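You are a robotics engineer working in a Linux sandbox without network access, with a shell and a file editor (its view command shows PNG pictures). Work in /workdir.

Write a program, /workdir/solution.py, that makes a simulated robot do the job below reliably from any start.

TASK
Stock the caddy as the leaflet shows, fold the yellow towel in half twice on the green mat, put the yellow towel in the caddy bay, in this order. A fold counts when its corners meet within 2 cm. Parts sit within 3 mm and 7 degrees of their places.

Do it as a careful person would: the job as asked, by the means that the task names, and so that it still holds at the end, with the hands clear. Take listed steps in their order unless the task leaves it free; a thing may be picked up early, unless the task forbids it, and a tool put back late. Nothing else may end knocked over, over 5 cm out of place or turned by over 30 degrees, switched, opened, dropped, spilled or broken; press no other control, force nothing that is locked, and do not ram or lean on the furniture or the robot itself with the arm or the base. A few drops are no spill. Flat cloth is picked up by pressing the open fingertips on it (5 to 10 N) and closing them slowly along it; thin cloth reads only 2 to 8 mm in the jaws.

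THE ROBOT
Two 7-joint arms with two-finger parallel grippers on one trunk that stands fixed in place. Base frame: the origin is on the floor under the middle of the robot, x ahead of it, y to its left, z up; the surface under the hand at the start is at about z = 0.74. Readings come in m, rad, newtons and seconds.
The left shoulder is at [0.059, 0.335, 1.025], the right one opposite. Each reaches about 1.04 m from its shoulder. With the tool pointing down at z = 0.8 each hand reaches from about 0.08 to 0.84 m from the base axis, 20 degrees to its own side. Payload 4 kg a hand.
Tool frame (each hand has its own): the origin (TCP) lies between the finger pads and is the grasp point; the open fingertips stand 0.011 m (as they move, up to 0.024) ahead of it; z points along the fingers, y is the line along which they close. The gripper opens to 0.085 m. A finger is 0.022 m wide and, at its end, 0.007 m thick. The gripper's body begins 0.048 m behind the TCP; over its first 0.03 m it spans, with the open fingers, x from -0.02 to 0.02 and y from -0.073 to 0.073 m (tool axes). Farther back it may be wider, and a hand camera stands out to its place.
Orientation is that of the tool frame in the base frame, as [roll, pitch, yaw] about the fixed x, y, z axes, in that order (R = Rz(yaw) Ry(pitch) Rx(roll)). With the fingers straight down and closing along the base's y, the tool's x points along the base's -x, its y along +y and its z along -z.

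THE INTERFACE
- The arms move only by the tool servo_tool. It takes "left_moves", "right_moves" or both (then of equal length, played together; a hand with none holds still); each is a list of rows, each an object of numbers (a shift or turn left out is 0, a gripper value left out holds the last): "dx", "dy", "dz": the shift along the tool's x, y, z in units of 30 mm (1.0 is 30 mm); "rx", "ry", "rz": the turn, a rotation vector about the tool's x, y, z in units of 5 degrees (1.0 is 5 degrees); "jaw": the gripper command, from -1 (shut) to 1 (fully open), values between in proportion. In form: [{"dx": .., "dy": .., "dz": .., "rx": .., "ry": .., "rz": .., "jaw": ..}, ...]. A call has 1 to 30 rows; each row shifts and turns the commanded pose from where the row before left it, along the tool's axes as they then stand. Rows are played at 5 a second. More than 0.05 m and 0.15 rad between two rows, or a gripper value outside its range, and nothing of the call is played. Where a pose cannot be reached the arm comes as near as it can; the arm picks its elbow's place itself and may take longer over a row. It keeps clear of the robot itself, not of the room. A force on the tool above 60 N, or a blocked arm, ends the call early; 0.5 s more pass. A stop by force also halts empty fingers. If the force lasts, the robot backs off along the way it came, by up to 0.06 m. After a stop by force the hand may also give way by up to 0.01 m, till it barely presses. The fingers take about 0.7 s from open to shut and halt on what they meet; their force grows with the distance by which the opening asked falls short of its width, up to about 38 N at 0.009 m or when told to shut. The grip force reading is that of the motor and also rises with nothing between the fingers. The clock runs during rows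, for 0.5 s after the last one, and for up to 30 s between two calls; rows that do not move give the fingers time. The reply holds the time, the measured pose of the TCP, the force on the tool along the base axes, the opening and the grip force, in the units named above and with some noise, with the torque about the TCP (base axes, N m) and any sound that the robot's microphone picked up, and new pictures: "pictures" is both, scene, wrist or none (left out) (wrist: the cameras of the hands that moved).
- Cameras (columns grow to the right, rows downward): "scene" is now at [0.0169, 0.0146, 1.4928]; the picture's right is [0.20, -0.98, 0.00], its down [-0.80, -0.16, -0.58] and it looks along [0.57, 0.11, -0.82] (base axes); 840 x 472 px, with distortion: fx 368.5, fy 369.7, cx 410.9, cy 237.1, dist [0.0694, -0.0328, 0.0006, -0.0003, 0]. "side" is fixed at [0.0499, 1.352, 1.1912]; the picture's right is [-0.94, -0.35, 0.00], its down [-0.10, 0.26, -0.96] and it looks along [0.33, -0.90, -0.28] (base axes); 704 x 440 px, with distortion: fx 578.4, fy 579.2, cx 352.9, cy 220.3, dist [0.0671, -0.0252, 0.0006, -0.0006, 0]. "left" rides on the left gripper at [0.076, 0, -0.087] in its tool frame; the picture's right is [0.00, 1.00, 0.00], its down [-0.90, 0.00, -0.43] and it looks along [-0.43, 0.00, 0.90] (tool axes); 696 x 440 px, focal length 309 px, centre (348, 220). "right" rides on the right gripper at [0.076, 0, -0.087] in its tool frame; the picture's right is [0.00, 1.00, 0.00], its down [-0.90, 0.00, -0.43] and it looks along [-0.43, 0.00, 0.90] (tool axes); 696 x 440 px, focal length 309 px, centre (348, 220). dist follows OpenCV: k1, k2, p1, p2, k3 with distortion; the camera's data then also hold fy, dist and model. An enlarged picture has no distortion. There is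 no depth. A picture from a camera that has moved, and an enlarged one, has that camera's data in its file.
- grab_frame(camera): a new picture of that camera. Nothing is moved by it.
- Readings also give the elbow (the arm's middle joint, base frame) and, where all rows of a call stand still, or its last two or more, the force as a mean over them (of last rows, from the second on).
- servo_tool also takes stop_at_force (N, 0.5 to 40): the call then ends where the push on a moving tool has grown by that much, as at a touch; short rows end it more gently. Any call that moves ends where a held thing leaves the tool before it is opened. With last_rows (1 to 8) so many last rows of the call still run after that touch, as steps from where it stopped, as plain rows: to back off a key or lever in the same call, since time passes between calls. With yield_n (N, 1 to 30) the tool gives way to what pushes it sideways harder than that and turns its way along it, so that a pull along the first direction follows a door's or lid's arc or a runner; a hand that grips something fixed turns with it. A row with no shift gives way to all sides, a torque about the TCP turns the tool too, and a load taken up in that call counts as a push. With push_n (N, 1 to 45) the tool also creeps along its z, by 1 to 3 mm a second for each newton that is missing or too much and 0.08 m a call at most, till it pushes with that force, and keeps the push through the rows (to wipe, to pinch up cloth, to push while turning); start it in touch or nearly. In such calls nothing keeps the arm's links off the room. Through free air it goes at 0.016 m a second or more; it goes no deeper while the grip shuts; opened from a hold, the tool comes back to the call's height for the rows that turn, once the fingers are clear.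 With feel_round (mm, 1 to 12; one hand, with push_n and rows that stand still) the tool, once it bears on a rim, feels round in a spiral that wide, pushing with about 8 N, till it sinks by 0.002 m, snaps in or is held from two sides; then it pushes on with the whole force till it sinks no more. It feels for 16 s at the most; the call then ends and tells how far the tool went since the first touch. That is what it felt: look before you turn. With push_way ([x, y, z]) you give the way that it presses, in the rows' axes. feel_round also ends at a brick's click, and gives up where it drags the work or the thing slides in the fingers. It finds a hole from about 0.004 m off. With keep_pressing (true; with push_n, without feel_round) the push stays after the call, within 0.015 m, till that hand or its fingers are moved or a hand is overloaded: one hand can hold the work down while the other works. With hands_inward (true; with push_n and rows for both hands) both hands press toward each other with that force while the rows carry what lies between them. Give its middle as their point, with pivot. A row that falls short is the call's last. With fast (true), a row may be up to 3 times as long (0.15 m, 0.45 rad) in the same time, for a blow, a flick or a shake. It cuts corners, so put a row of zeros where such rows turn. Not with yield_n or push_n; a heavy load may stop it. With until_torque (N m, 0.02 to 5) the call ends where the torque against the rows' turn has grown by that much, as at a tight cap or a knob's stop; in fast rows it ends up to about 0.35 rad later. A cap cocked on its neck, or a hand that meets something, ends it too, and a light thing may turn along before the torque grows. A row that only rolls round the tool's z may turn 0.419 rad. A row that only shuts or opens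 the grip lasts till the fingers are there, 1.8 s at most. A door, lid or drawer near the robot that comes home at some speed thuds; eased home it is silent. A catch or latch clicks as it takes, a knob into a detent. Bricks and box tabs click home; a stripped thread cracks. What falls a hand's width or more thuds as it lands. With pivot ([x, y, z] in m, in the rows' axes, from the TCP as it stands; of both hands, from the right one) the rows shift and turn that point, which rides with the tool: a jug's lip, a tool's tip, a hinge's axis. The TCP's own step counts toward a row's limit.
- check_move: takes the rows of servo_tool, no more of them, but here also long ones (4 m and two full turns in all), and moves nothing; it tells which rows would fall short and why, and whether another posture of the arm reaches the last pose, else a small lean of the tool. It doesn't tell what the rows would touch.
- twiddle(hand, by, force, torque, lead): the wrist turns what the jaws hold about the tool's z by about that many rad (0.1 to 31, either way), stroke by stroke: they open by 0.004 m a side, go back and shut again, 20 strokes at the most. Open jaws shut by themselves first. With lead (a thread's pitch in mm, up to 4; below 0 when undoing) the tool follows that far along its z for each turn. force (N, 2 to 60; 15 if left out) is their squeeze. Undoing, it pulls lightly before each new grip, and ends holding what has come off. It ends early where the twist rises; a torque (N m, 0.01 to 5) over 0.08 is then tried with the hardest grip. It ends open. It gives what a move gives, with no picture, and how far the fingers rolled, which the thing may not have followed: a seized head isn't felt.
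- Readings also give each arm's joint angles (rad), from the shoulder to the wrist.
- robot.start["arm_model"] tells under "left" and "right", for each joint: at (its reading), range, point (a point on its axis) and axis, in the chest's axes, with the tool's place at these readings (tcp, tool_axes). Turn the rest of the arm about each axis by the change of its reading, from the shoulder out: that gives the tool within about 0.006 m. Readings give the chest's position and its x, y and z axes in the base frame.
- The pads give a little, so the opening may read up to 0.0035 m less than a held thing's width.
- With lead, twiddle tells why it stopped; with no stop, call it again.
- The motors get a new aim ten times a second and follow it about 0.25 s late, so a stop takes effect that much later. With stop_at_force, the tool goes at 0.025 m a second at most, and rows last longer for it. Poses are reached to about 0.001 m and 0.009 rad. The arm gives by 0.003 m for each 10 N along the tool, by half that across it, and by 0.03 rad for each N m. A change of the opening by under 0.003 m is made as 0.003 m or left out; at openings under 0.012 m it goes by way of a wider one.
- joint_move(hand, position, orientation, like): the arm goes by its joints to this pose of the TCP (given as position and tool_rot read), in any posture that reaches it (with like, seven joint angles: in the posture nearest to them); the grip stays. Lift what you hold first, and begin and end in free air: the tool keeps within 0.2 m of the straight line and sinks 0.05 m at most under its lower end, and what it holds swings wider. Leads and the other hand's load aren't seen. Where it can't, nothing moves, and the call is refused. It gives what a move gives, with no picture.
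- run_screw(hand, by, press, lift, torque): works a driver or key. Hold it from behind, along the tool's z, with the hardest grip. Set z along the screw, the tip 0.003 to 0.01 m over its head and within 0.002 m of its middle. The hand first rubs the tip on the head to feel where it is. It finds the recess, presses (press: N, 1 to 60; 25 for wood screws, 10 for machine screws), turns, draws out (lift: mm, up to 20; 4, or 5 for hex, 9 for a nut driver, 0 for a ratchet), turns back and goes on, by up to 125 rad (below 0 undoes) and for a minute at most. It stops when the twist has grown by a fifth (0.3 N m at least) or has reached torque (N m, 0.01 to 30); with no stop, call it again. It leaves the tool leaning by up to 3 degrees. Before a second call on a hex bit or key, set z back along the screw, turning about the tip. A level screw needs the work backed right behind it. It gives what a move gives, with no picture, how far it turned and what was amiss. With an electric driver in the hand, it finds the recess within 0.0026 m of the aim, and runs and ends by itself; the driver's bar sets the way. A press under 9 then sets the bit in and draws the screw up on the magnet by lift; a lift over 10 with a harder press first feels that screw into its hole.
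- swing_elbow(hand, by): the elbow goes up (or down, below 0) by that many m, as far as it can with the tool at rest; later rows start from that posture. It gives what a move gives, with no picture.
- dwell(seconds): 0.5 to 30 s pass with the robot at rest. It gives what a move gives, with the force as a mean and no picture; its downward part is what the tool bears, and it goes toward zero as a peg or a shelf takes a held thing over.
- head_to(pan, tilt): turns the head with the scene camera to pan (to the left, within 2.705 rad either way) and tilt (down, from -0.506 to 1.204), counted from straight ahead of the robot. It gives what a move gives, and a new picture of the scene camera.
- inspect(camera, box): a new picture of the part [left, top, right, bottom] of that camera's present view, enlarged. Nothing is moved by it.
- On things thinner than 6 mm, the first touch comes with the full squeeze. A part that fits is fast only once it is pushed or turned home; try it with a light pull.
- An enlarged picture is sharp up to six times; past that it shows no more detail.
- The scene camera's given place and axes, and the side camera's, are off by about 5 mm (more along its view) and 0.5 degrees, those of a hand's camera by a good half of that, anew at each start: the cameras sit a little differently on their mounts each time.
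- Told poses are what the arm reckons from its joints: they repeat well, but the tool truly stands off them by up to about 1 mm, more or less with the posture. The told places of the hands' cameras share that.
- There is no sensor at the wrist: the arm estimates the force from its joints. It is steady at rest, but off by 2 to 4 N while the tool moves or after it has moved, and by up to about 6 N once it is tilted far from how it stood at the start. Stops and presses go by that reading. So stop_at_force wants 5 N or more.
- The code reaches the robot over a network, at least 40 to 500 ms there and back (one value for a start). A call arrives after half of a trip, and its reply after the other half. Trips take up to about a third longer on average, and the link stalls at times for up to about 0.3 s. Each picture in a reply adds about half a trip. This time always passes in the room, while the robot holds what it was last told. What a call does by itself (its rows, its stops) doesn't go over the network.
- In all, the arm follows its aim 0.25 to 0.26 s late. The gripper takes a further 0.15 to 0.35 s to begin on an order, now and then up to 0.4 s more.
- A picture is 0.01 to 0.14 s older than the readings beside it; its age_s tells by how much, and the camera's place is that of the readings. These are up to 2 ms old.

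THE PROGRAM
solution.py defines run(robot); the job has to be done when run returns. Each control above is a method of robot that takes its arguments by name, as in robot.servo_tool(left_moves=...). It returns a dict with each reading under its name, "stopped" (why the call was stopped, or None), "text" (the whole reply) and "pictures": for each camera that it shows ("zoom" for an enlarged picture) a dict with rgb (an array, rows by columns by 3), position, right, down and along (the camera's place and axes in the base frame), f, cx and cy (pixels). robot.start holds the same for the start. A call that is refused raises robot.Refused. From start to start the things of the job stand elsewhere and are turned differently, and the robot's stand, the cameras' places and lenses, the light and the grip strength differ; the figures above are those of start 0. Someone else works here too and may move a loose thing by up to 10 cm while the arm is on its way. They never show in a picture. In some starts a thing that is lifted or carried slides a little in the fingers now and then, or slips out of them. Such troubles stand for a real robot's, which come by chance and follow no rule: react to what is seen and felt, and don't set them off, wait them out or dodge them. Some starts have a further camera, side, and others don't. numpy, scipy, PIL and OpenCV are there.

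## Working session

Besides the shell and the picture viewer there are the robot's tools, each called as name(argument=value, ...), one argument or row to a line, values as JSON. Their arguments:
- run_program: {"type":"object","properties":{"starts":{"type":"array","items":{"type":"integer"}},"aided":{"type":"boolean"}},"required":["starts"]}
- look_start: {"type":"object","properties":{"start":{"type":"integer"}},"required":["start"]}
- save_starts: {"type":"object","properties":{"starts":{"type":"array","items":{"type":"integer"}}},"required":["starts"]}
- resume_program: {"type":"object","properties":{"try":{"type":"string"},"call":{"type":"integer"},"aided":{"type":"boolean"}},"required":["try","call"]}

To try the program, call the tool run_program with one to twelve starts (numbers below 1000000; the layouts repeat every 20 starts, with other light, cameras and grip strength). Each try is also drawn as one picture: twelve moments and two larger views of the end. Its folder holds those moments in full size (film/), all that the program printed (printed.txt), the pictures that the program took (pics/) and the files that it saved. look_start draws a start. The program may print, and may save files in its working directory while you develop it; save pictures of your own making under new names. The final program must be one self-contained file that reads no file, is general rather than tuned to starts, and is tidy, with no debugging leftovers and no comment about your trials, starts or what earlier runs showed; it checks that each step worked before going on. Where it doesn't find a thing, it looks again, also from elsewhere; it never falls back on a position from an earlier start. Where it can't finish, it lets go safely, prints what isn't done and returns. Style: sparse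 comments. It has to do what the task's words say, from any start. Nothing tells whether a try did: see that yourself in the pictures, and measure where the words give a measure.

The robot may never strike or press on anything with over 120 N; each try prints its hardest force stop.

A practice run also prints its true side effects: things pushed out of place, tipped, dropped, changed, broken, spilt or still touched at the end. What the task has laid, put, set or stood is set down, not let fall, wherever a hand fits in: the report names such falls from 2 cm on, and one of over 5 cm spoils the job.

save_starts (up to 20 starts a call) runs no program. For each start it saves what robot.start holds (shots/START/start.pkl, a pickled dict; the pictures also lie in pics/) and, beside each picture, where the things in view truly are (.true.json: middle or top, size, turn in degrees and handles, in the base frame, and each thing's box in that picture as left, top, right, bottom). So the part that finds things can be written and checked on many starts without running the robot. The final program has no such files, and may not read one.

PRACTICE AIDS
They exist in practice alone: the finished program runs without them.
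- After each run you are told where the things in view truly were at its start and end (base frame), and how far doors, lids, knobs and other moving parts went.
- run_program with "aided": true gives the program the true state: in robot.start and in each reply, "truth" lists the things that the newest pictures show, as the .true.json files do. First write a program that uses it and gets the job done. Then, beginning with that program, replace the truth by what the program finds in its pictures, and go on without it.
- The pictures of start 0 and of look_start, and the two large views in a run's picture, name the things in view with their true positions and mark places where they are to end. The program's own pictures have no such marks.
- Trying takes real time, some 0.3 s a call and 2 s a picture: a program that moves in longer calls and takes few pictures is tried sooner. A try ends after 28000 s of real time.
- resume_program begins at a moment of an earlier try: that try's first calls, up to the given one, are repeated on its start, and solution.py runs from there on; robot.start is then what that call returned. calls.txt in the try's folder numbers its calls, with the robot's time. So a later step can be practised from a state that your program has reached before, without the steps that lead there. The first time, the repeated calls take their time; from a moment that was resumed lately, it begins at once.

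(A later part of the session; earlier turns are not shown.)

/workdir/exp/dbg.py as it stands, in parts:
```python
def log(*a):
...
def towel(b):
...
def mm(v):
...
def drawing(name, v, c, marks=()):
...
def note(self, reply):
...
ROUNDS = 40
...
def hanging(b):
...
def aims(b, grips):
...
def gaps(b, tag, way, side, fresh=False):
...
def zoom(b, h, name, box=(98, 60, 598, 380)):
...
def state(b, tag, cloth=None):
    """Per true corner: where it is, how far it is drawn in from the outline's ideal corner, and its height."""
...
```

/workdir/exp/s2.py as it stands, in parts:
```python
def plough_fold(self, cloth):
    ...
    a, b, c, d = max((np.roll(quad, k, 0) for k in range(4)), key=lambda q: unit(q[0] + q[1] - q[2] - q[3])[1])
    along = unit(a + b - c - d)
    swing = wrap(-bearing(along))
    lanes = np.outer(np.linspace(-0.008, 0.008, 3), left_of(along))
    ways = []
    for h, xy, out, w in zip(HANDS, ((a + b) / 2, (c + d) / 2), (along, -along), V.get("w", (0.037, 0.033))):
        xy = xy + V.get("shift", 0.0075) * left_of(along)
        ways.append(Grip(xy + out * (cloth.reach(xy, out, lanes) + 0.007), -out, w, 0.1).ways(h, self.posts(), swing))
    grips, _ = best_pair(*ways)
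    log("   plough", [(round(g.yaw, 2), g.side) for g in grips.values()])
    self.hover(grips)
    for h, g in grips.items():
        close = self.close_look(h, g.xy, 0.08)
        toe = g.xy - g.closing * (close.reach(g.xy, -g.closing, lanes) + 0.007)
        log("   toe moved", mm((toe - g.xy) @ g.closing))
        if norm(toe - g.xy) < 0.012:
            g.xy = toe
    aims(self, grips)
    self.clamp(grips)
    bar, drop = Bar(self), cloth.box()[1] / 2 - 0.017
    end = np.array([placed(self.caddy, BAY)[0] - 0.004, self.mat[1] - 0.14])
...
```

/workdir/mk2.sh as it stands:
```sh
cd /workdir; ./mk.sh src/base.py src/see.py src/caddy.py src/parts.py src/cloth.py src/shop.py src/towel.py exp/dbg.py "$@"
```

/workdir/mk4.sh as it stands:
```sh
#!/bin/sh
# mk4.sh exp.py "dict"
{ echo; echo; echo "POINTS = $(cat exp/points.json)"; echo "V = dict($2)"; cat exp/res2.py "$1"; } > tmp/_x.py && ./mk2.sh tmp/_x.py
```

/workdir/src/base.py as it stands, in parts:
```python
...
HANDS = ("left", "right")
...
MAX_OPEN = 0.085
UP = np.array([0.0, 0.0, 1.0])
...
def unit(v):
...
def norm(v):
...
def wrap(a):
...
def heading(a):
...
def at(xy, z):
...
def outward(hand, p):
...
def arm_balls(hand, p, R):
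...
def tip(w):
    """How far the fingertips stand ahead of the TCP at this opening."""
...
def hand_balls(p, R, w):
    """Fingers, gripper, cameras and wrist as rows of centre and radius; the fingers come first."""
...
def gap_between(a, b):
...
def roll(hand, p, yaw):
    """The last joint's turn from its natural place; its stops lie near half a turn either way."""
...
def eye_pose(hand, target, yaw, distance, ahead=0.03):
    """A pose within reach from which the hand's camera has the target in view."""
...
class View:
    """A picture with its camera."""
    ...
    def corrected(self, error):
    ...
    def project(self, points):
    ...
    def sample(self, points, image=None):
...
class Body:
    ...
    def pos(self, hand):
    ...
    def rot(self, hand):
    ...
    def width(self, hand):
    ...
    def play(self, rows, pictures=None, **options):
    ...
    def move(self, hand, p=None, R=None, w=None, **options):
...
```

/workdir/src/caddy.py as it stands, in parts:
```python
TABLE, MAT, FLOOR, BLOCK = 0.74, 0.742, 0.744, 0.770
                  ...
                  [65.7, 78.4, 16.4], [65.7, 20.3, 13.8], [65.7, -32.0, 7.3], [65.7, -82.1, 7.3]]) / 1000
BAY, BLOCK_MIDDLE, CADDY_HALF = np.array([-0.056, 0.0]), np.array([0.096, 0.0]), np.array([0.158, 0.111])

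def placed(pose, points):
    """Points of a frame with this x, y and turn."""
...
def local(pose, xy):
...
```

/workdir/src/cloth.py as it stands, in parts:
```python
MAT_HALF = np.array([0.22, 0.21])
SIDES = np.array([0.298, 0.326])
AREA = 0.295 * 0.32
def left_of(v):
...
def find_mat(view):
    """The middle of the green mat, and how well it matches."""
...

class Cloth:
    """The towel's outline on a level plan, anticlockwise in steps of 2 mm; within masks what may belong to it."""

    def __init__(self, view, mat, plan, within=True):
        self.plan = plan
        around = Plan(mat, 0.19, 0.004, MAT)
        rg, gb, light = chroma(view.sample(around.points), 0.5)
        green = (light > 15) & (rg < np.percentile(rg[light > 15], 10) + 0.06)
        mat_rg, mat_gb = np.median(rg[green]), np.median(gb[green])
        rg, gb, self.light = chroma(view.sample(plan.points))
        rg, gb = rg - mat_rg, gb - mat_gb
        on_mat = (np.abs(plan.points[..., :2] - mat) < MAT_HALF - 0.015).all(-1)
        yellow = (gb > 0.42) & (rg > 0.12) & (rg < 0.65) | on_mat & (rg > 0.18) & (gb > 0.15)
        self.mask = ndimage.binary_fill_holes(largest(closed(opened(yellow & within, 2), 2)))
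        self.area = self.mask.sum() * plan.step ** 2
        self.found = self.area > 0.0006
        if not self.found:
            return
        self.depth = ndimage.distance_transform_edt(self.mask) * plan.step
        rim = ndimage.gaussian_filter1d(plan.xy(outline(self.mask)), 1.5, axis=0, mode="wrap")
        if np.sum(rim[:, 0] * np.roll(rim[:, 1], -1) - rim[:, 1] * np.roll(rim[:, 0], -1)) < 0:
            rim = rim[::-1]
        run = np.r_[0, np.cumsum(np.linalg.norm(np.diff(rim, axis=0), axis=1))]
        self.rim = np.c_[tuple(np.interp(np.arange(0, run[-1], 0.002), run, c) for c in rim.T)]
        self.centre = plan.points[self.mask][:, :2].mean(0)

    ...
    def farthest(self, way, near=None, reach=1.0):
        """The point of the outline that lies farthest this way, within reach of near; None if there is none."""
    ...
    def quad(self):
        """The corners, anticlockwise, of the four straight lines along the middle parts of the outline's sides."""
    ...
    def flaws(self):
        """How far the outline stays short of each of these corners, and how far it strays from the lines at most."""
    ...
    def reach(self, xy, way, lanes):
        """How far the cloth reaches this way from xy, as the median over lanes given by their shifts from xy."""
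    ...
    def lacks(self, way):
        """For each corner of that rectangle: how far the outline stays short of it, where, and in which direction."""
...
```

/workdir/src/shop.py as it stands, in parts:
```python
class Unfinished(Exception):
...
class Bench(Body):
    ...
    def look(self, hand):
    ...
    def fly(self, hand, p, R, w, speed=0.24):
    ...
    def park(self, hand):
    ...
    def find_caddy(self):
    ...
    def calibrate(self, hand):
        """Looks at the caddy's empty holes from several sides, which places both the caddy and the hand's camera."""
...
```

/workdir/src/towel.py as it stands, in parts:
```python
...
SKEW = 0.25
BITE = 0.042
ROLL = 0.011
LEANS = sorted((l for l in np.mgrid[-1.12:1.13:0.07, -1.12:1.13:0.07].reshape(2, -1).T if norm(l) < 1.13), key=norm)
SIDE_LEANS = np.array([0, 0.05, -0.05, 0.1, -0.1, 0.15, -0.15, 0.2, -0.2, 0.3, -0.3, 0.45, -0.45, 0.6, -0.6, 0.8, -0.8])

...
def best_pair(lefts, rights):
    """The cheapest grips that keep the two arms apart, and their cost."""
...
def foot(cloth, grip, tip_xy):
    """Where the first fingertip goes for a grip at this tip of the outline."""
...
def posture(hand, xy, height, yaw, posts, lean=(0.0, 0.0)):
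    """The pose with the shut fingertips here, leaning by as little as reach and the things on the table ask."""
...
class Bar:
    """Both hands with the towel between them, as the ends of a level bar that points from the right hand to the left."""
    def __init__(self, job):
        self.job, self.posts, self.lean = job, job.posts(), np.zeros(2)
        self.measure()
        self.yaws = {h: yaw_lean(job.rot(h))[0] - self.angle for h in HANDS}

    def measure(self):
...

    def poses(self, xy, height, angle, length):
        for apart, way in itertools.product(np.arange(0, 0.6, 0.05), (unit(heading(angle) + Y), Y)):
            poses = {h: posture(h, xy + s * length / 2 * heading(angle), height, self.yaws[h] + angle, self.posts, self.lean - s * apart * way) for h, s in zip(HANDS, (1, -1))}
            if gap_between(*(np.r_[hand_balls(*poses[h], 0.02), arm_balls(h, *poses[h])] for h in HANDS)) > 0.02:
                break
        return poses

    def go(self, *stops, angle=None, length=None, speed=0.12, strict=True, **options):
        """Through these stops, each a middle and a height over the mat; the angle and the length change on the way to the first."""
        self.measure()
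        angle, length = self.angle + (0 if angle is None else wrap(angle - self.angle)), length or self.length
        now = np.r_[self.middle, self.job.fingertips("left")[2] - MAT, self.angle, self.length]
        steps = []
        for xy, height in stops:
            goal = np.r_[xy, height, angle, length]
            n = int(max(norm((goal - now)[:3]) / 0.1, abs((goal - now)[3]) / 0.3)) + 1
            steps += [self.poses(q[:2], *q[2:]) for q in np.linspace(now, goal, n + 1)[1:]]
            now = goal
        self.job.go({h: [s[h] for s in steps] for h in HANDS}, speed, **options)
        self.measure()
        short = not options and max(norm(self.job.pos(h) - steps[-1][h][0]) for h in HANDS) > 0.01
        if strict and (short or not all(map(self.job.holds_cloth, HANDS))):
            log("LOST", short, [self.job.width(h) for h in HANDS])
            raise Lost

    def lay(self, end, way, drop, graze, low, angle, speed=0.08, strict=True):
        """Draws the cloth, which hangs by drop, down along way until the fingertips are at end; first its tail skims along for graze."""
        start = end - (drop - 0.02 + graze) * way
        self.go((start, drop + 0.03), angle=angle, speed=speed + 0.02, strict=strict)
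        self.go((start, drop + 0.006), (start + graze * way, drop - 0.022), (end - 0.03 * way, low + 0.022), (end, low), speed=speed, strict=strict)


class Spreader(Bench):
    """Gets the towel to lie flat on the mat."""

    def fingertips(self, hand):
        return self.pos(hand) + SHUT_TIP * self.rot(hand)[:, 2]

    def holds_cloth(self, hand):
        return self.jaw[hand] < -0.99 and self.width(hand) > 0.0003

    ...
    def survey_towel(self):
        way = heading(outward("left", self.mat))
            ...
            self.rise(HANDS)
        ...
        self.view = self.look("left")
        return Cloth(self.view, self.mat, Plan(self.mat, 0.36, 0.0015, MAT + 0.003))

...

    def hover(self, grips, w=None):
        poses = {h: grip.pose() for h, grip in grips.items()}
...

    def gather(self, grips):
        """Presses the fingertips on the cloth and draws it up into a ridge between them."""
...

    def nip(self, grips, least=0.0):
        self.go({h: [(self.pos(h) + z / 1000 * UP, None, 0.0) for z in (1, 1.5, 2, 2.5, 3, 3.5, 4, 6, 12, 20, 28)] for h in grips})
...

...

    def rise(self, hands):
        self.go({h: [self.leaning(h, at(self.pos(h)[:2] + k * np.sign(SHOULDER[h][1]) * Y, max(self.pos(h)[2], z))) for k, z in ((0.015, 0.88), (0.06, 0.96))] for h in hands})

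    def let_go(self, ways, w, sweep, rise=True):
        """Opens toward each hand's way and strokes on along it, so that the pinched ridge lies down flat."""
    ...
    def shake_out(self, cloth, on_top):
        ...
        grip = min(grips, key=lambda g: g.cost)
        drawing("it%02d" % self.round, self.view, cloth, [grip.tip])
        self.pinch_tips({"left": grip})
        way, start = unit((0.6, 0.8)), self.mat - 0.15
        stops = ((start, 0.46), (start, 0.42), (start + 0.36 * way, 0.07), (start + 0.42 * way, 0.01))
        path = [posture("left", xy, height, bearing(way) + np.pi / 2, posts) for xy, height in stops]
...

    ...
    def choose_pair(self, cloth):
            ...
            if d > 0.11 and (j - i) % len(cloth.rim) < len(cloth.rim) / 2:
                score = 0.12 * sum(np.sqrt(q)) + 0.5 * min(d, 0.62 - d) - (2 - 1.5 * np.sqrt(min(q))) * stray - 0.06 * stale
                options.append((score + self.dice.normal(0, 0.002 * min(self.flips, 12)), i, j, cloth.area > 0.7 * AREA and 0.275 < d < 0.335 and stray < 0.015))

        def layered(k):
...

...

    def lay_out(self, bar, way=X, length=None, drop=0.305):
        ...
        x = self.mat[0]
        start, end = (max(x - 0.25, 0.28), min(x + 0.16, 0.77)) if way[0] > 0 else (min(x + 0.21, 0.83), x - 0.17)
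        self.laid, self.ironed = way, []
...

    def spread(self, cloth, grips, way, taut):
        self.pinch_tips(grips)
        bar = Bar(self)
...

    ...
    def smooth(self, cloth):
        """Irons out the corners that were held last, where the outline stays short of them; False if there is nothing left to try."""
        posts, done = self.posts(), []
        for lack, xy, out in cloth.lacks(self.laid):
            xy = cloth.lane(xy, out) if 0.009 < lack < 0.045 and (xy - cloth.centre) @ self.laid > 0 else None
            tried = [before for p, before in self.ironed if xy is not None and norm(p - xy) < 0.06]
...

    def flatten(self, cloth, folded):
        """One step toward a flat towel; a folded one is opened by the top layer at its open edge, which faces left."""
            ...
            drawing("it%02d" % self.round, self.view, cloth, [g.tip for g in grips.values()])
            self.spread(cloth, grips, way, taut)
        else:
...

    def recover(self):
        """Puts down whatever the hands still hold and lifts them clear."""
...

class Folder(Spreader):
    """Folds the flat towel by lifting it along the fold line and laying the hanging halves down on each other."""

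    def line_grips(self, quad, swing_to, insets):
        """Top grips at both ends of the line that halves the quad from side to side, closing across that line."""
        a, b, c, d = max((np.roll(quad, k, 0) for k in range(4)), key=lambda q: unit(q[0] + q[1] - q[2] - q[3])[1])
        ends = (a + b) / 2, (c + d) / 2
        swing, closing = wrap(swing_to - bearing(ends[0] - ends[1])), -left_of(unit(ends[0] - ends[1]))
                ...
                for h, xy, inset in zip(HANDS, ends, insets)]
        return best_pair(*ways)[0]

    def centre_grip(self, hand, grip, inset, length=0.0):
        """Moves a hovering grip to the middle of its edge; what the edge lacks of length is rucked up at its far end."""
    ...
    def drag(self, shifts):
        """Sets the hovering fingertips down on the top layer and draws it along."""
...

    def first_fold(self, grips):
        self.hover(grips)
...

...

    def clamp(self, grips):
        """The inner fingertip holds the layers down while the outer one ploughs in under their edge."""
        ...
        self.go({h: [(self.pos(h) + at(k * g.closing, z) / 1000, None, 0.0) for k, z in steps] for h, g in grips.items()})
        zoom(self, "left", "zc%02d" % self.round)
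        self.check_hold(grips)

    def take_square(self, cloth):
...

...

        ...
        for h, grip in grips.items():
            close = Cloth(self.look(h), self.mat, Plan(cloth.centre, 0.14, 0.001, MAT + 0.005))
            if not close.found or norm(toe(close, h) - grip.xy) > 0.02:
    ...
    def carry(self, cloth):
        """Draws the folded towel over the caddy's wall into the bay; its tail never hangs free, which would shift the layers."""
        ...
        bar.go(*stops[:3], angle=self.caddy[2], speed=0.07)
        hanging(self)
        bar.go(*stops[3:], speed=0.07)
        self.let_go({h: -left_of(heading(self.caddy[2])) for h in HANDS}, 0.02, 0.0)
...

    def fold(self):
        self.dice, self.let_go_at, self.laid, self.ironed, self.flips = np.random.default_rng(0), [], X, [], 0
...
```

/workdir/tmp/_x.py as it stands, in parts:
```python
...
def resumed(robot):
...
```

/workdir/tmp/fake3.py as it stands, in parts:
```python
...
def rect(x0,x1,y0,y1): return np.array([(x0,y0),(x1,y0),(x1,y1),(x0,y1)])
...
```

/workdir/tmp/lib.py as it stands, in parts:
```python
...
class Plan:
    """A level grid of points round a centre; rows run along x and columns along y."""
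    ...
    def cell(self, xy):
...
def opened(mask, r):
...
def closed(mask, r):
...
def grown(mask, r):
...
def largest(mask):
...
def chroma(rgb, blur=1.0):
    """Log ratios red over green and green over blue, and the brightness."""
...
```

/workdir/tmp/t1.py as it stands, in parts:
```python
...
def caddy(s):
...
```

```bash
cd /workdir; cp src/cloth.py cloth_v069.py.bak; python3 - <<'E'
s=open('src/cloth.py').read()
a=s.index('class Cloth:'); b=s.index('        self.area = self.mask.sum()')
s=s[:a]+'''def mat_colour(view, mat, like=None):
    """The mat's colour in this picture; like is its colour in a picture that showed all of it."""
    rg, gb, light = chroma(view.sample(Plan(mat, 0.19, 0.004, MAT).points), 0.5)
    seen = np.stack([rg, gb], -1)[light > 15]
    green = seen[seen[:, 0] < np.percentile(seen[:, 0], 10) + 0.06] if like is None else seen[(np.abs(seen - like) < (0.13, 0.25)).all(1)]
    return np.median(green, 0) if like is None or len(green) > 100 else like


def yellow(view, plan, mat, green):
    rg, gb, _ = chroma(view.sample(plan.points))
    rg, gb = rg - green[0], gb - green[1]
    on_mat = (np.abs(plan.points[..., :2] - mat) < MAT_HALF - 0.015).all(-1)
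    mask = (gb > 0.42) & (rg > 0.12) & (rg < 0.65) | on_mat & (rg > 0.18) & (gb > 0.15)
    return ndimage.binary_fill_holes(largest(closed(opened(mask, 2), 2)))


def seams(rgb):
    """How strongly a thin line or a sharp step shows at each pixel."""
    light = np.log(rgb[..., :2].astype(np.float32).mean(-1) + 8)
    grid, best = np.mgrid[-14:15, -14:15].T, 0
    for angle in np.arange(16) * np.pi / 16:
        u, v = grid @ heading(angle) / 7, grid @ left_of(heading(angle)) / 1.4
        bell = np.exp(-(u * u + v * v) / 2)
        line, step = (cv2.filter2D(light, -1, k / np.abs(k).sum()) for k in (bell * (v * v - np.average(v * v, weights=bell)), bell * v))
        best = np.maximum(best, np.hypot(1.3 * line, 0.7 * step))
    return best


def top_layer(view, cloth):
    """The largest part of the cloth that no edge of a layer crosses."""
    strength = view.sample(cloth.plan.points, seams(view.rgb))
    strength /= np.median(strength[cloth.depth > min(0.004, cloth.depth.max() / 2)])
    labels, _ = ndimage.label(strength > 2)
    free = cloth.mask & ~np.isin(labels, labels[strength > 3.5])
    return Cloth(grown(largest(grown(free, -10)), 13), cloth.plan)


class Cloth:
    """The outline of a mask on a level plan, anticlockwise in steps of 2 mm."""

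    def __init__(self, mask, plan):
        self.mask, self.plan = mask, plan
'''+s[b:]
open('src/cloth.py','w').write(s)

s=open('src/towel.py').read()
def rep(a,b,n=1):
    global s
    assert s.count(a)>=1,a
    s=s.replace(a,b) if n==0 else s.replace(a,b,n)
def cut(a,b,new):
    global s
    i=s.index(a); j=s.index(b,i) if b else len(s)
    s=s[:i]+new+s[j:]
rep("ROLL = 0.011\n","ROLL = 0.011\nTILT = 0.9\n")
rep("self.job, self.posts, self.lean = job, job.posts(), np.zeros(2)","self.job, self.posts, self.tilt = job, job.posts(), 0.0")
cut("    def poses(self, xy, height, angle, length):","        self.job.go({h: [s[h] for s in steps]",'''    def poses(self, xy, height, angle, length, tilt):
        for apart, way in itertools.product(np.arange(0, 0.6, 0.05), (unit(heading(angle) + Y), Y)):
            poses = {h: posture(h, xy + s * length / 2 * heading(angle), height, self.yaws[h] + angle, self.posts, tilt * left_of(heading(angle)) - s * apart * way)
                     for h, s in zip(HANDS, (1, -1))}
            if gap_between(*(np.r_[hand_balls(*poses[h], 0.02), arm_balls(h, *poses[h])] for h in HANDS)) > 0.02:
                break
        return poses

    def go(self, *stops, angle=None, length=None, tilt=None, speed=0.12, strict=True, **options):
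        """Through these stops, each a middle and a height over the mat; angle, length and the hands' tilt change on the way to the first."""
        self.measure()
        now = np.r_[self.middle, self.job.fingertips("left")[2] - MAT, self.angle, self.length, self.tilt]
        angle, length, self.tilt = self.angle + (0 if angle is None else wrap(angle - self.angle)), length or self.length, tilt or self.tilt
        steps = []
        for xy, height in stops:
            goal = np.r_[xy, height, angle, length, self.tilt]
            n = int(max(norm((goal - now)[:3]) / 0.1, norm((goal - now)[3:]) / 0.3)) + 1
            steps += [self.poses(q[:2], *q[2:]) for q in np.linspace(now, goal, n + 1)[1:]]
            now = goal
''')
cut("    def lay(self, end, way, drop","class Spreader",'''    def lay(self, end, way, drop, graze, low, angle, speed=0.08, strict=True, tilt=None, sink=0.022):
        """Draws the cloth, which hangs by drop, down along way until the fingertips are at end; first its tail skims along for graze."""
        start = end - (drop - sink + graze) * way
        self.go((start, drop + 0.03), angle=angle, tilt=tilt, speed=speed + 0.02, strict=strict)
        self.go((start, drop + 0.006), (start + graze * way, drop - sink), (end - 0.03 * way, low + 0.022), (end, low), speed=speed, strict=strict)


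''')
cut("        return Cloth(self.view, self.mat, Plan(self.mat, 0.36","    def hover(self",'''        self.green = mat_colour(self.view, self.mat)
        return self.cloth_in(self.view, Plan(self.mat, 0.36, 0.0015, MAT + 0.003))

    def cloth_in(self, view, plan):
        return Cloth(yellow(view, plan, self.mat, mat_colour(view, self.mat, self.green)), plan)

    def close_look(self, hand, xy, half):
        return self.cloth_in(self.look(hand), Plan(xy, half, 0.001, MAT + 0.002))

    def layers(self, hand, view, xy):
        """The outlines of the whole towel and of its top layer near xy, from an enlarged part of this view."""
        size = np.array(view.rgb.shape[1::-1])
        half = np.clip(0.085 * view.K[0, 0] / norm(view.pos - at(xy, MAT)) / size[0], 1 / 12, 0.49) * size
        middle = np.clip(view.project(at(xy, MAT)), half, size - half)
        box = [int(v) for v in np.r_[middle - half, middle + half]]
        zoomed = View(self.note(self.robot.inspect(camera=hand, box=box))["pictures"]["zoom"]).corrected(self.mount[hand])
        whole = self.cloth_in(zoomed, Plan(xy, 0.065, 0.0005, MAT + 0.004))
        top = whole.found and top_layer(zoomed, whole)
        layer_picture(self, zoomed, whole, top)
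        if not (top and top.found):
            raise Lost
        return whole, top

''')
cut("    def nip(self, grips, least=0.0):","    def rise(self, hands):",'''    def nip(self, grips):
        self.go({h: [(self.pos(h) + z / 1000 * UP, None, 0.0) for z in (1, 1.5, 2, 2.5, 3, 3.5, 4, 6, 12, 20, 28)] for h in grips})
        self.check_hold(grips)

    def check_hold(self, grips):
        log("   pinched", [self.width(h) for h in grips])
        if not all(map(self.holds_cloth, grips)):
            self.go({h: [(self.pos(h) - 0.02 * UP,)] for h in grips}, speed=0.1)
            self.let_go({h: -grip.closing for h, grip in grips.items()}, 0.02, 0.03)
            raise Lost

    def pinch(self, grips):
        self.gather(grips)
        self.nip(grips)

    def pinch_tips(self, grips, peel=False):
        self.hover(grips)
        for h, grip in grips.items():
            close = self.layers(h, self.look(h), grip.tip + 0.02 * grip.inward)[1] if peel else self.close_look(h, grip.tip, 0.1)
            found = [xy for xy in (close.farthest(-grip.inward, grip.tip, reach) for reach in (0.02, 0.05)) if xy is not None]
            if not found:
                log("NO TIP")
                self.let_go_at.append(grip.tip)
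                raise Lost
            grip.xy = foot(close, grip, found[-1 if peel else 0])
        self.pinch(grips)

''')
rep("- 0.06 * stale\n","- 0.06 * stale\n                score -= 3 * max(0, 0.285 - d) * (cloth.area > 0.62 * AREA)\n")
rep("min(x + 0.16, 0.77)) if way[0] > 0 else (min(x + 0.21, 0.83), x - 0.17)","min(x + 0.14, 0.77)) if way[0] > 0 else (min(x + 0.21, 0.83), x - 0.135)")
rep("    def spread(self, cloth, grips, way, taut):\n        self.pinch_tips(grips)","    def spread(self, cloth, grips, way, taut, peel):\n        self.pinch_tips(grips, peel)")
rep("self.spread(cloth, grips, way, taut)","self.spread(cloth, grips, way, taut, folded)")
rep('"""Irons out the corners that were held last, where the outline stays short of them; False if there is nothing left to try."""','"""Irons out the corners where the outline stays short of them; False if there is nothing left to try."""')
rep("if 0.009 < lack < 0.045 and (xy - cloth.centre) @ self.laid > 0 else None","if (0.009 if (xy - cloth.centre) @ self.laid > 0 else 0.016) < lack < 0.045 else None")
cut("    def first_fold(self, grips):","    def clamp(self, grips):",'''    def first_fold(self, cloth):
        grips = self.line_grips(cloth.quad(), SKEW, (0.021, 0.021))
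        self.hover(grips)
        length = max(SIDES, key=lambda side: abs(side - norm(grips["left"].xy - grips["right"].xy) - 0.042))
        for h in HANDS:
            self.centre_grip(h, grips[h], 0.021, length)
        aims(self, grips)
        self.pinch(grips)
        bar, way, drop = Bar(self), -left_of(heading(SKEW)), length / 2 - 0.017
        end = np.array([np.clip(0.56, self.mat[0] - 0.02, self.mat[0] + 0.04), self.mat[1] - 0.12])
        bar.go((bar.middle, drop + 0.03), speed=0.1)
        bar.lay(end, way, drop, 0.16, 0.008, SKEW)
        spots = {h: (self.pos(h) - at(0.025 * way, 0), self.rot(h)) for h in HANDS}
        self.let_go({h: way for h in HANDS}, 0.016, 0.025, False)
        gaps(self, "fold1", way, heading(SKEW), True)
        # The second fold needs a strip of the lower layer bare.
        self.go({h: [(p + 0.04 * UP, R), (p,)] for h, (p, R) in spots.items()}, speed=0.1)
        self.drag({h: ROLL * way for h in HANDS})
        self.rise(HANDS)
        gaps(self, "rolled", way, heading(SKEW), True)

    def nudge(self, xy, shift):
        log("   nudge", mm(shift))
        yaw, posts = outward("left", xy) + np.pi, self.posts()
        if not self.fly("left", *posture("left", xy, 0.05, yaw, posts), 0.012):
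            raise Lost
        self.move("left", *posture("left", xy, 0.014, yaw, posts), speed=0.1)
        self.drag({"left": shift})

    def stack(self, corner, u, v, view):
        """The tips of the outline and the top layer's corner, at a corner whose sides face u and v."""
        way = unit(u + v)
        whole, top = self.layers("left", view, corner - 0.03 * way)
        tips = [whole.farthest(unit(way + k * (u - v))) for k in (0.35, 0, -0.35)]
        inset = sum(a * bare(whole, top, tips[1], a, np.outer(np.linspace(0.02, 0.05, 7), -b), 70) for a, b in ((u, v), (v, u)))
        return np.array(tips), min(top.farthest(way) + 0.002 * way, tips[1] - inset, key=lambda p: p @ way)

    def check_half(self, cloth, slack):
        """The nudges that the once folded towel still needs, or None if it is past nudging."""
        a, b, c, d = left_first(cloth.quad())
        out, (width, length) = unit(a + b - c - d), cloth.box()
        if not (0.145 < width < 0.19 and 0.285 < length < 0.36):
            return None
        nudges, middle = [], (a + b) / 2
        for corner in (a, b):
            side = unit(corner - middle)
            tips, top = self.stack(corner, out, side, self.view)
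            shift = tips[0] - 0.007 * out - top
            log("   half", "top", mm([(top - tips[0]) @ out, (top - tips[0]) @ side]), "tip", mm([(tips[0] - corner) @ out, (tips[0] - corner) @ side]))
            if (corner - tips[0]) @ out > 0.013 + slack or norm(shift) > 0.06:
                return None
            if norm(shift) > 0.011 + slack:
                nudges.append((top - 0.022 * unit(out + side), shift))
        self.strip = bare(*self.layers("left", self.view, middle - 0.03 * out), middle, out, np.outer(np.linspace(-0.025, 0.025, 7), side), 40)
        log("   strip", mm(self.strip))
        return nudges or [((c + d) / 2 + 0.035 * out, (self.strip - 0.013) * out)] * (self.strip < 0.008)

    def check_square(self, cloth, view, slack):
        """The same for the twice folded towel, whose corners lie far and to the left."""
        a, b, c, d = left_first(cloth.quad())
        out, side = unit(a + b - c - d), unit(a + d - b - c)
        depth = norm(a + b - c - d) / 2
        log("   square", mm(cloth.box()), "depth", mm(depth - self.depth))
        if cloth.box()[0] < 0.14 or cloth.box()[1] > 0.19 + slack or abs(depth - self.depth - 0.003) > 0.014 + slack:
            return None
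        tips, top = self.stack(a, out, side, view)
        points = np.r_[tips, [top]]
        spread = np.linalg.norm(points[:, None] - points, axis=-1)
        log("   square", "top", mm([(top - tips[1]) @ out, (top - tips[1]) @ side]), "tips", mm(spread[:3, :3].max()), "all", mm(spread.max()), "tip", mm([(tips[1] - a) @ out, (tips[1] - a) @ side]))
        if spread[:3, :3].max() > 0.015 + slack or spread.max() > 0.025 + slack:
            return None
        return [(top - 0.022 * unit(out + side), tips[1] - 0.004 * unit(out + side) - top)] * int(spread.max() > 0.015 + slack)

    def pinch_both_layers(self, grips):
        """The left hand gathers the bare strip of the lower layer, which lifts the upper one with it, and then takes that ridge farther in."""
        self.gather(grips)
        p, inward = self.pos("left"), at(-0.025 * left_of(grips["left"].closing), 0)
        self.go({"left": [(p + 0.005 * UP,), (p + 0.03 * UP, None, 0.034), (p + inward + 0.03 * UP,)]}, speed=0.08)
        zoom(self, "left", "zg%02d" % self.round)
        self.move("left", p + inward + 0.004 * UP, speed=0.06)
        self.go({h: [(self.pos(h) + z / 1000 * UP, None, 0.0) for z in (1, 1.5, 2, 2.5, 3, 3.5, 4, 4)] for h in HANDS})
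        log("   pinched", [self.width(h) for h in grips])
        if self.width("left") < 0.0028 or not self.holds_cloth("right"):
            self.play({h: [{"jaw": 2 * w / MAX_OPEN - 1} for w in (0.012, 0.012, 0.012, 0.012, 0.02, 0.028, 0.036, 0.044, 0.044, 0.044)] for h in HANDS}, push_n=4)
            self.go({h: [(self.pos(h) + 0.04 * UP,)] for h in HANDS}, speed=0.1)
            raise Lost

    def slip_out(self, way):
        """The upper finger of each tilted hand lifts off the fold, and the lower one is drawn out from under it."""
        paths = {}
        for h in HANDS:
            p, upper = self.pos(h), self.rot(h)[:, 1] * np.sign(self.rot(h)[2, 1])
            paths[h] = [(p + 0.004 * upper, None, 0.012), (p + 0.007 * upper, None, 0.018), (None,), (None,), (p + 0.007 * upper + at(0.02 * way, 0.002),), (p + at(0.03 * way, 0.05),)]
        self.go(paths, speed=0.06)
        self.rise(HANDS)

    def second_fold(self, cloth):
        grips = self.line_grips(cloth.quad(), 0.0, (0.02, 0.011))
        self.hover(grips)
        self.centre_grip("left", grips["left"], np.clip(self.strip - 0.004, 0.005, 0.009) - 0.011)
        self.centre_grip("right", grips["right"], 0.011)
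        aims(self, grips)
        self.pinch_both_layers(grips)
        self.depth = cloth.box()[1] / 2
        bar, drop = Bar(self), self.depth - 0.017
        end = np.array([placed(self.caddy, BAY)[0] - 0.004, self.mat[1] - 0.14])
        bar.go((bar.middle, drop + 0.03), speed=0.1)
        hanging(self)
        bar.go((np.array([end[0], bar.middle[1]]), drop + 0.03), angle=0.0, speed=0.1)
        # Tilted hands bend the layers less, so they slide less on each other.
        bar.lay(end, -Y, drop, 0.14, 0.013, 0.0, tilt=TILT, sink=0.035)
        self.slip_out(-Y)
        gaps(self, "fold2", -Y, X, True)

''')
rep("        a, b, c, d = max((np.roll(quad, k, 0) for k in range(4)), key=lambda q: unit(q[0] + q[1] - q[2] - q[3])[1])\n","        a, b, c, d = left_first(quad)\n")
rep("        return best_pair(*ways)[0]\n","        grips, _ = best_pair(*ways)\n        if not grips:\n            raise Lost\n        return grips\n")
rep("class Folder(Spreader):",'''def left_first(quad):
    """The corners in the order far left, near left, near right, far right."""
    return max((np.roll(quad, k, 0) for k in range(4)), key=lambda q: unit(q[0] + q[1] - q[2] - q[3])[1])


def bare(whole, top, xy, way, lanes, percentile):
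    """By how much the top layer stays short of the outline this way."""
    return max(0.0, np.percentile([whole.reach(xy, way, [lane]) - top.reach(xy, way, [lane]) for lane in lanes], percentile))


class Folder(Spreader):''')
rep("close = Cloth(self.look(h), self.mat, Plan(cloth.centre, 0.14, 0.001, MAT + 0.005))","close = self.cloth_in(self.look(h), Plan(cloth.centre, 0.14, 0.001, MAT + 0.005))")
rep('        zoom(self, "left", "zc%02d" % self.round)\n','')
rep("        hanging(self)\n        bar.go(*stops[3:]","        bar.go(*stops[3:]")
cut("    def fold(self):",None,'''    def look_in_bay(self):
        bay = at(placed(self.caddy, BAY), FLOOR)
        self.park("right")
        self.fly("left", *eye_pose("left", bay, outward("left", bay) + np.pi, 0.3, -0.06), MAX_OPEN)
        self.view = self.look("left")
        return self.cloth_in(self.view, Plan(bay, 0.2, 0.001, MAT + 0.006))

    def lies_in_bay(self):
        cloth = self.look_in_bay()
        drawing("it99", self.view, cloth)
        if not cloth.found or (np.abs(local(self.caddy, cloth.rim) - BAY) > BAY_HALF + 0.004).any():
            return False
        return self.check_square(cloth, self.view, 0.004 + self.slack()) == []

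    def slack(self):
        return min(0.0015 * max(self.unfoldings - 2, 0), 0.005)

    def next_step(self, cloth):
        """Takes the towel one step further from what it looks like now; True once it lies folded in the bay."""
        if self.folds:
            folds, self.folds = self.folds, 0
            nudges = self.check_half(cloth, self.slack()) if folds == 1 else self.check_square(cloth, self.view, self.slack())
            self.tries += 1
            if nudges is None or self.tries > 4:
                self.unfoldings += 1
                return self.flatten(cloth, True)
            self.folds = folds
            for xy, shift in nudges:
                self.nudge(xy, shift)
            if nudges:
                return False
            if folds == 2:
                self.carry(cloth)
                self.folds = 0
                return self.lies_in_bay()
            self.second_fold(cloth)
            self.folds, self.tries = 2, 0
            return False
        (short, stray), share = cloth.flaws(), cloth.area / AREA
        ease = min(0.0007 * max(self.flips - 3, 0), 0.004)
        if not (share > 0.985 - 3 * ease and short.max() < 0.009 + ease and stray < 0.013 + ease):
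            if share > 0.92 and self.smooth(cloth):
                return False
            if not (share > 0.98 - 3 * ease and min(max(lack for lack, _, _ in cloth.lacks(self.laid)), short.max()) < 0.013 and stray < 0.015 + ease):
                return self.flatten(cloth, False)
        try:
            self.first_fold(cloth)
        except Lost:
            self.refusals += 1
            if self.refusals % 2 or any(map(self.holds_cloth, HANDS)):
                raise
            return self.flatten(self.survey_towel(), False)
        self.folds, self.flips, self.tries = 1, 0, 0

    def fold(self):
        self.dice, self.let_go_at, self.laid, self.ironed = np.random.default_rng(0), [], X, []
        self.folds = self.flips = self.tries = self.unfoldings = self.refusals = 0
        for self.round in range(ROUNDS):
            cloth = self.survey_towel()
            if not cloth.found:
                raise Unfinished("the towel was not found")
            if progress(self, cloth):
                return
            try:
                if self.next_step(cloth):
                    return
            except Lost:
                self.recover()
        raise Unfinished("the towel is not folded")
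''')
open('src/towel.py','w').write(s)
s=open('src/caddy.py').read()
rep("BAY, BLOCK_MIDDLE, CADDY_HALF = np.array([-0.056, 0.0]), np.array([0.096, 0.0]), np.array([0.158, 0.111])","BAY, BLOCK_MIDDLE = np.array([-0.056, 0.0]), np.array([0.096, 0.0])\nBAY_HALF, CADDY_HALF = np.array([0.098, 0.107]), np.array([0.158, 0.111])")
open('src/caddy.py','w').write(s)
E
cat >> exp/dbg.py <<'E'


LIMIT = 520


def progress(b, cloth):
    short, stray = cloth.flaws()
    t = towel(b) or {"lies_open": None, "own_corners": [0]}
    log("===", b.round, b.state["clock"], "folds", b.folds, "area %.2f" % (cloth.area / AREA), "box", mm(cloth.box()), "short", mm(np.minimum(short, 1)), "stray", mm(stray), t["lies_open"], mm(t["own_corners"]))
    drawing("it%02d" % b.round, b.view, cloth)
    if cloth.area > 0.9 * AREA:
        state(b, "", cloth)
    if b.folds:
        gaps(b, "now", Y, X)
    return b.state["clock"] > LIMIT + 70 * b.folds


def layer_picture(b, view, whole, top):
    a = view.sample(whole.plan.points)[:, :, ::-1].copy()
    for c, colour in ((whole, (0, 0, 255)), (top, (255, 0, 0))):
        if c and c.found:
            for p in c.rim:
                cv2.circle(a, tuple(map(int, whole.plan.cell(p))), 1, colour, -1)
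    b.shots = getattr(b, "shots", 0) + 1
    cv2.imwrite("ly%02d_%02d.jpg" % (b.round, b.shots), a[::-1, ::-1])
E
cat > exp/r2.py <<'E'


def run(robot):
    b = Folder(robot)
    view = View(robot.start["pictures"]["scene"])
    b.find_caddy()
    guess = b.caddy
    for h in HANDS:
        b.calibrate(h)
    b.mat = find_mat(view)[0] + (b.caddy - guess)[:2]
    log("cal", [b.mount[h].round(5).tolist() for h in HANDS], b.caddy.round(4).tolist(), b.mat.round(4).tolist())
    b.stocked = list(range(8))
    try:
        b.fold()
    except Unfinished as e:
        log("UNFINISHED", e)
    gaps(b, "end", X, Y, True)
E
cat > exp/s4.py <<'E'


def run(robot):
    b = resumed(robot)
    b.fold()
E
./mk4.sh exp/s4.py "" && echo built; sed -n '1,60p' tmp/fake3.py | cut -c1-160
```

```text
built
import sys,os,time; sys.path.insert(0,'/workdir/tmp')
from fake import *
import solution as S
os.makedirs('/workdir/tmp/f',exist_ok=True); os.chdir('/workdir/tmp/f')
if os.path.exists('log.txt'): os.remove('log.txt')
def pic(b,hand,poly):
    R=b.rot(hand); p=b.pos(hand)
    j=dict(position=p+R@[.076,0,-.087],right=R@[0,1,0],down=R@[-.9,0,-.43],along=R@[-.43,0,.9],f=309,cx=348,cy=220,rgb=np.zeros((440,696,3),np.uint8))
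    j['rgb'][:]=(70,80,65); v=S.View(j)
    cv2.fillPoly(v.rgb,[np.round(v.project([S.at(q,.744) for q in poly])).astype(np.int32)],(200,150,50)); return j
def rect(x0,x1,y0,y1): return np.array([(x0,y0),(x1,y0),(x1,y1),(x0,y1)])
for k in map(int,sys.argv[1:]):
    r=Fake(k,[]); b=S.Folder(r); c=np.array(S.thing(b,'tractor caddy')['centre']); b.caddy=np.r_[c[:2],0]; m=b.mat=c[:2]+[.025,.345]
    b.stocked=list(range(8))
    half=S.placed(np.r_[np.clip(.56,m[0]-.02,m[0]+.04),m[1]-.12,S.SKEW],rect(-.15,.15,-.017,.153))
    quarter=rect(-.085,.085,-.157,0)+(c[0]-.056,m[1])
    flat=rect(-.15,.15,-.163,.163)+m
    ear=np.array([(-.15,-.163),(.12,-.163),(.15,-.133),(.15,.163),(-.15,.163)])+m
    seq=[rect(-.07,.07,-.1,.1)+m,np.array([(-.15,-.15),(.15,-.15),(.15,.15)])+m,ear,ear,flat,half,flat,half,quarter,flat,half,quarter]
    good=[0,0,0,0,0,0,0,1,0,0,1,1]
    st=dict(i=-1)
    old=b.survey_towel
    def survey():
        st['i']+=1; return old()
    b.survey_towel=survey
    r.grab_frame=lambda camera: dict(r.s,pictures={camera:pic(b,camera if camera!='scene' else 'left',seq[st['i']])})
    r.inspect=lambda camera,box: dict(r.s,pictures={'zoom':pic(b,camera,seq[st['i']])})
    S.true_gap=lambda b,f: 0.0 if good[st['i']] else 1.0
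    os_=r.servo_tool
    def servo(**kw):
        if 'stop_at_force' in kw: kw={h:v[:1] for h,v in kw.items() if 'moves' in h}; kw={h:[dict(x,**{a:x[a]*.1 for a in('dx','dy','dz','rx','ry','rz')}) for x
        n=max(len(v) for h,v in kw.items() if 'moves' in h)
        for i in range(n):
            out=os_(**{h:v[i:i+1] for h,v in kw.items() if 'moves' in h}); r.s['clock']=min(r.s['clock'],500); b.state.update(out)
            B={h:S.hand_balls(b.pos(h),b.rot(h),b.width(h)) for h in S.HANDS}
            g=min(S.gap_to_posts(B[h][4:],b.posts()) for h in B); gb=S.gap_between(*[np.r_[B[h],S.arm_balls(h,b.pos(h),b.rot(h))] for h in B])
            rr=max(abs(S.roll(h,b.pos(h),S.yaw_lean(b.rot(h))[0])) for h in B)
            if g<.004 or gb<.005 or rr>2.8: print('   ',st['i'],'gap',round(g,3),round(gb,3),'roll',round(rr,2),S.mm(b.pos('left')),S.mm(b.pos('right')))
        if b.jaw['left']<-.99 or True: r.s['left_gripper_width']=max(r.s['left_gripper_width'],.003); out['left_gripper_width']=r.s['left_gripper_width']
        return out
    r.servo_tool=servo; t=time.time(); print(k,m)
    b.fold(); print('  done',st['i'],'%.0fs'%(time.time()-t))
```

```bash
cd /workdir; python3 - <<'E'
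s=open('tmp/fake3.py').read()
s=s.replace("    cv2.fillPoly(v.rgb,[np.round(v.project([S.at(q,.744) for q in poly])).astype(np.int32)],(200,150,50)); return j","    cv2.fillPoly(v.rgb,[np.round(v.project([S.at(q,.744) for q in poly])).astype(np.int32)],(200,150,50)); v.rgb+=np.random.randint(0,6,v.rgb.shape,dtype=np.uint8); return j")
s=s.replace("flat,half,flat,half,quarter,flat,half,quarter]","flat,half,half,rect(-.1,.1,-.157,0.05)+(c[0]-.056,m[1]),flat,half,quarter,rect(-.085,.085,-.08,.08)+(c[0]-.056,c[1])]")
s=s.replace("    S.true_gap=lambda b,f: 0.0 if good[st['i']] else 1.0\n","""    S.LIMIT=9999
    S.bare=lambda w,t,xy,way,lanes,pc: (0.004 if st['i']==5 else 0.01) if pc==40 else 0.0
    ob=b.look_in_bay
    def bay():
        st['i']+=1; return ob()
    b.look_in_bay=bay
""")
s=s.replace("r.s['left_gripper_width'],.003)","r.s['left_gripper_width'],.0035)")
open('tmp/fake4.py','w').write(s)
E
./mk2.sh exp/r2.py; python3 tmp/fake4.py 10 7 2 0 2>&1 | cut -c1-200 | awk 'NR<45'; grep -v "down\|aims\|gaps\|\*" tmp/f/log.txt | tail -32 | cut -c1-130
```

```text
10 [0.45  0.285]
    0 gap 0.247 0.288 roll 2.91 [433, 149, 1071] [458, -287, 1078]
  unreachable 1142 left [0.311 0.336 0.771] [ 0.   -0.25]
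  unreachable 1143 left [0.307 0.336 0.771] [ 0.   -0.25]
  unreachable 1144 left [0.307 0.336 0.771] [ 0.   -0.25]
  unreachable 1145 left [0.307 0.336 0.771] [ 0.   -0.25]
  unreachable 1146 left [0.297 0.336 0.771] [-0.05 -0.25]
    11 gap 0.211 -0.018 roll 0.45 [317, 8, 988] [450, -165, 1050]
    11 gap 0.18 -0.05 roll 0.46 [316, -24, 969] [450, -165, 1050]
    11 gap 0.153 -0.077 roll 0.46 [315, -57, 950] [450, -165, 1050]
    11 gap 0.118 -0.083 roll 0.46 [315, -57, 912] [450, -165, 1050]
    11 gap 0.087 -0.082 roll 0.46 [315, -57, 874] [450, -165, 1050]
    11 gap 0.06 -0.056 roll 0.46 [315, -57, 837] [450, -165, 1050]
    11 gap 0.05 -0.062 roll 0.48 [316, -71, 823] [450, -165, 1050]
    11 gap 0.044 -0.072 roll 0.49 [316, -85, 810] [450, -165, 1050]
    11 gap 0.035 -0.071 roll 0.51 [316, -100, 797] [450, -165, 1050]
    11 gap 0.025 -0.073 roll 0.51 [316, -100, 785] [450, -165, 1050]
    11 gap 0.016 -0.065 roll 0.51 [316, -100, 774] [450, -165, 1050]
    11 gap 0.016 -0.065 roll 0.51 [316, -100, 774] [450, -165, 1050]
    11 gap 0.016 -0.065 roll 0.51 [316, -100, 774] [450, -165, 1050]
    11 gap 0.016 -0.065 roll 0.51 [316, -100, 774] [450, -165, 1050]
    11 gap 0.016 -0.065 roll 0.51 [316, -100, 774] [450, -165, 1050]
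    11 gap 0.017 -0.065 roll 0.51 [316, -100, 774] [450, -165, 1050]
    11 gap 0.019 -0.065 roll 0.51 [316, -100, 774] [450, -165, 1050]
    11 gap 0.019 -0.065 roll 0.51 [316, -100, 774] [450, -165, 1050]
    11 gap 0.019 -0.065 roll 0.51 [316, -100, 774] [450, -165, 1050]
    11 gap 0.019 -0.065 roll 0.51 [316, -100, 774] [450, -165, 1050]
    11 gap 0.02 -0.066 roll 0.51 [316, -100, 775] [450, -165, 1050]
    11 gap 0.021 -0.066 roll 0.51 [316, -100, 775] [450, -165, 1050]
    11 gap 0.021 -0.066 roll 0.51 [316, -100, 776] [450, -165, 1050]
    11 gap 0.022 -0.067 roll 0.51 [316, -100, 776] [450, -165, 1050]
    11 gap 0.022 -0.067 roll 0.51 [316, -100, 777] [450, -165, 1050]
    11 gap 0.023 -0.068 roll 0.51 [316, -100, 777] [450, -165, 1050]
    11 gap 0.023 -0.068 roll 0.51 [316, -100, 778] [450, -165, 1050]
    11 gap 0.025 -0.07 roll 0.51 [316, -100, 780] [450, -165, 1050]
    11 gap 0.031 -0.073 roll 0.51 [316, -100, 786] [450, -165, 1050]
    11 gap 0.039 -0.073 roll 0.51 [316, -100, 794] [450, -165, 1050]
    11 gap 0.044 -0.073 roll 0.51 [316, -100, 802] [450, -165, 1050]
    11 gap 0.064 -0.067 roll 0.51 [314, -99, 825] [450, -165, 1050]
    11 gap 0.09 -0.064 roll 0.51 [312, -97, 847] [450, -165, 1050]
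    11 gap 0.112 -0.028 roll 0.52 [309, -96, 870] [450, -165, 1050]
    11 gap 0.211 0.001 roll 0.52 [305, -93, 1021] [450, -165, 1050]
    11 gap 0.211 -0.006 roll 0.52 [305, -93, 1056] [450, -165, 1050]
    11 gap 0.211 -0.005 roll 0.52 [305, -93, 1091] [450, -165, 1050]
   nudge [-26, 9]
   dragged [(14.0, 0.0)]
=== 6 500 folds 1 area 0.56 box [173, 303] short [2, 2, 3, 3] stray 2 0.2 [[487, 302, 743], [510, 200, 781], [452, 229, 750], [556
   half top [-22, -22] tip [0, -1]
   half top [-20, -22] tip [0, -1]
   strip 10
   nudge [17, 20]
   dragged [(14.0, 0.0)]
   nudge [-25, 8]
   dragged [(14.0, 0.0)]
=== 7 500 folds 1 area 0.45 box [202, 211] short [2, 2, 2, 3] stray 2 0.2 [[487, 302, 743], [510, 200, 781], [452, 229, 750], [556
   pinched [0.0035, 0.0024]
   taut 144
=== 8 500 folds 0 area 1.06 box [303, 328] short [2, 3, 2, 1] stray 2 0.2 [[487, 302, 743], [510, 200, 781], [452, 229, 750], [556
   centre left moved [0, 0] edge 301
   centre right moved [1, 0] edge 301
   pinched [0.0035, 0.0024]
   dragged [(8.0, 0.0), (8.0, 0.0)]
=== 9 500 folds 1 area 0.56 box [173, 303] short [3, 2, 2, 3] stray 2 0.2 [[487, 302, 743], [510, 200, 781], [452, 229, 750], [556
   half top [-22, -22] tip [0, -2]
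   half top [-22, -21] tip [0, -1]
   strip 10
   nudge [17, 20]
   dragged [(14.0, 0.0)]
   nudge [-24, 10]
   dragged [(14.0, 0.0)]
=== 10 500 folds 1 area 0.29 box [161, 172] short [2, 2, 2, 2] stray 2 0.2 [[487, 302, 743], [510, 200, 781], [452, 229, 750], [55
   pinched [0.0035, 0.0024]
   taut 115
=== 11 500 folds 0 area 0.18 box [96, 171] short [3, 2, 1, 2] stray 2 0.2 [[487, 302, 743], [510, 200, 781], [452, 229, 750], [556
   best 0.090 (None, False)
   pinched [0.0035]
```

```bash
cd /workdir; python3 - <<'E'
s=open('tmp/fake4.py').read()
s=s.replace("def pic(b,hand,poly):","def pic(b,hand,poly,box=(0,0,696,440)):\n    k=696/(box[2]-box[0])").replace("f=309,cx=348,cy=220","f=309*k,cx=(348-box[0])*k,cy=(220-box[1])*k").replace("'zoom':pic(b,camera,seq[st['i']])","'zoom':pic(b,camera,seq[st['i']],box)")
open('tmp/fake4.py','w').write(s)
s=open('src/towel.py').read()
s=s.replace("""        drawing("it%02d" % self.round, self.view, cloth, [grip.tip])
""","""        drawing("it%02d" % self.round, self.view, cloth, [grip.tip])
        if grip.tip[1] < self.mat[1] - 0.17:
            self.park("right")
""")
open('src/towel.py','w').write(s)
E
./mk2.sh exp/r2.py; python3 tmp/fake4.py 10 7 2 0 2>&1 | cut -c1-200 | awk 'NR<30'; grep -v "down\|aims\|gaps\|\*" tmp/f/log.txt | tail -32 | cut -c1-110
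```

```text
10 [0.45  0.285]
    0 gap 0.247 0.288 roll 2.91 [433, 149, 1071] [458, -287, 1078]
  unreachable 772 left [0.284 0.311 0.885] [ 0.05 -0.25]
  unreachable 773 left [0.283 0.311 0.906] [ 0.1  -0.23]
  done 11 11s
7 [0.5   0.335]
    4 gap 0.079 0.005 roll 0.76 [672, 274, 814] [396, 204, 814]
    8 gap 0.079 0.005 roll 0.76 [672, 274, 814] [396, 204, 814]
  done 11 11s
2 [0.6   0.235]
    0 gap 0.219 0.281 roll 3.0 [454, 91, 1065] [531, -324, 1002]
    0 gap 0.218 0.28 roll 2.88 [455, 98, 1069] [528, -319, 1004]
  done 11 11s
0 [0.6   0.335]
  done 11 11s
   half top [-3, -3] tip [-2, -3]
   strip 10
   centre left moved [0, -24] edge 301
   centre right moved [0, 1] edge 302
   pinched [0.0035, 0.0024]
   hanging [[618, 339, 1], [616, 234, 8], [602, 240, 17], [692, 390, 1]]
=== 7 500 folds 2 area 0.46 box [202, 211] short [4, 3, 2, 4] stray 3 0.24 [[618, 339, 743], [616, 234, 750], 
   square [202, 211] depth 58
   pinched [0.0035, 0.0024]
   taut 159
=== 8 500 folds 0 area 1.05 box [301, 330] short [3, 2, 1, 4] stray 2 0.24 [[618, 339, 743], [616, 234, 750], 
   centre left moved [1, 0] edge 302
   centre right moved [1, 0] edge 302
   pinched [0.0035, 0.0024]
   dragged [(8.0, 0.0), (8.0, 0.0)]
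=== 9 500 folds 1 area 0.56 box [174, 303] short [2, 3, 2, 2] stray 2 0.24 [[618, 339, 743], [616, 234, 750], 
   half top [-3, 0] tip [-1, -4]
   half top [-3, -3] tip [-1, -3]
   strip 10
   centre left moved [0, -24] edge 301
   centre right moved [0, 1] edge 301
   pinched [0.0035, 0.0024]
   hanging [[618, 339, 1], [616, 234, 8], [602, 240, 17], [692, 390, 1]]
=== 10 500 folds 2 area 0.29 box [160, 171] short [2, 2, 2, 3] stray 2 0.24 [[618, 339, 743], [616, 234, 750],
   square [160, 171] depth 8
   square top [-3, -2] tips 2 all 4 tip [-2, -1]
   clamp [(3.13, 0.0), (3.13, -0.3)]
   toe moved [1, 1]
   toe moved [-1, 1]
   pinched [0.0035, 0.0024]
   square [160, 170] depth 7
   square top [-2, -3] tips 2 all 4 tip [-1, 0]
```

```bash
cd /workdir; sed -i 's/^    b.fold()$/    global LIMIT\n    LIMIT = robot.start["clock"] + 50\n    b.fold()/' exp/s4.py; ./mk4.sh exp/s4.py "" && echo built; cat > lg.sh <<'E'
#!/bin/sh
grep -v "aims\|  down\|dragged\|^cal\|toe moved\|clamp\|^from" "$1" | sed 's/ \[\[[0-9].*\]\]$//' | cut -c1-${2:-170}
E
chmod +x lg.sh
```

```text
built
```

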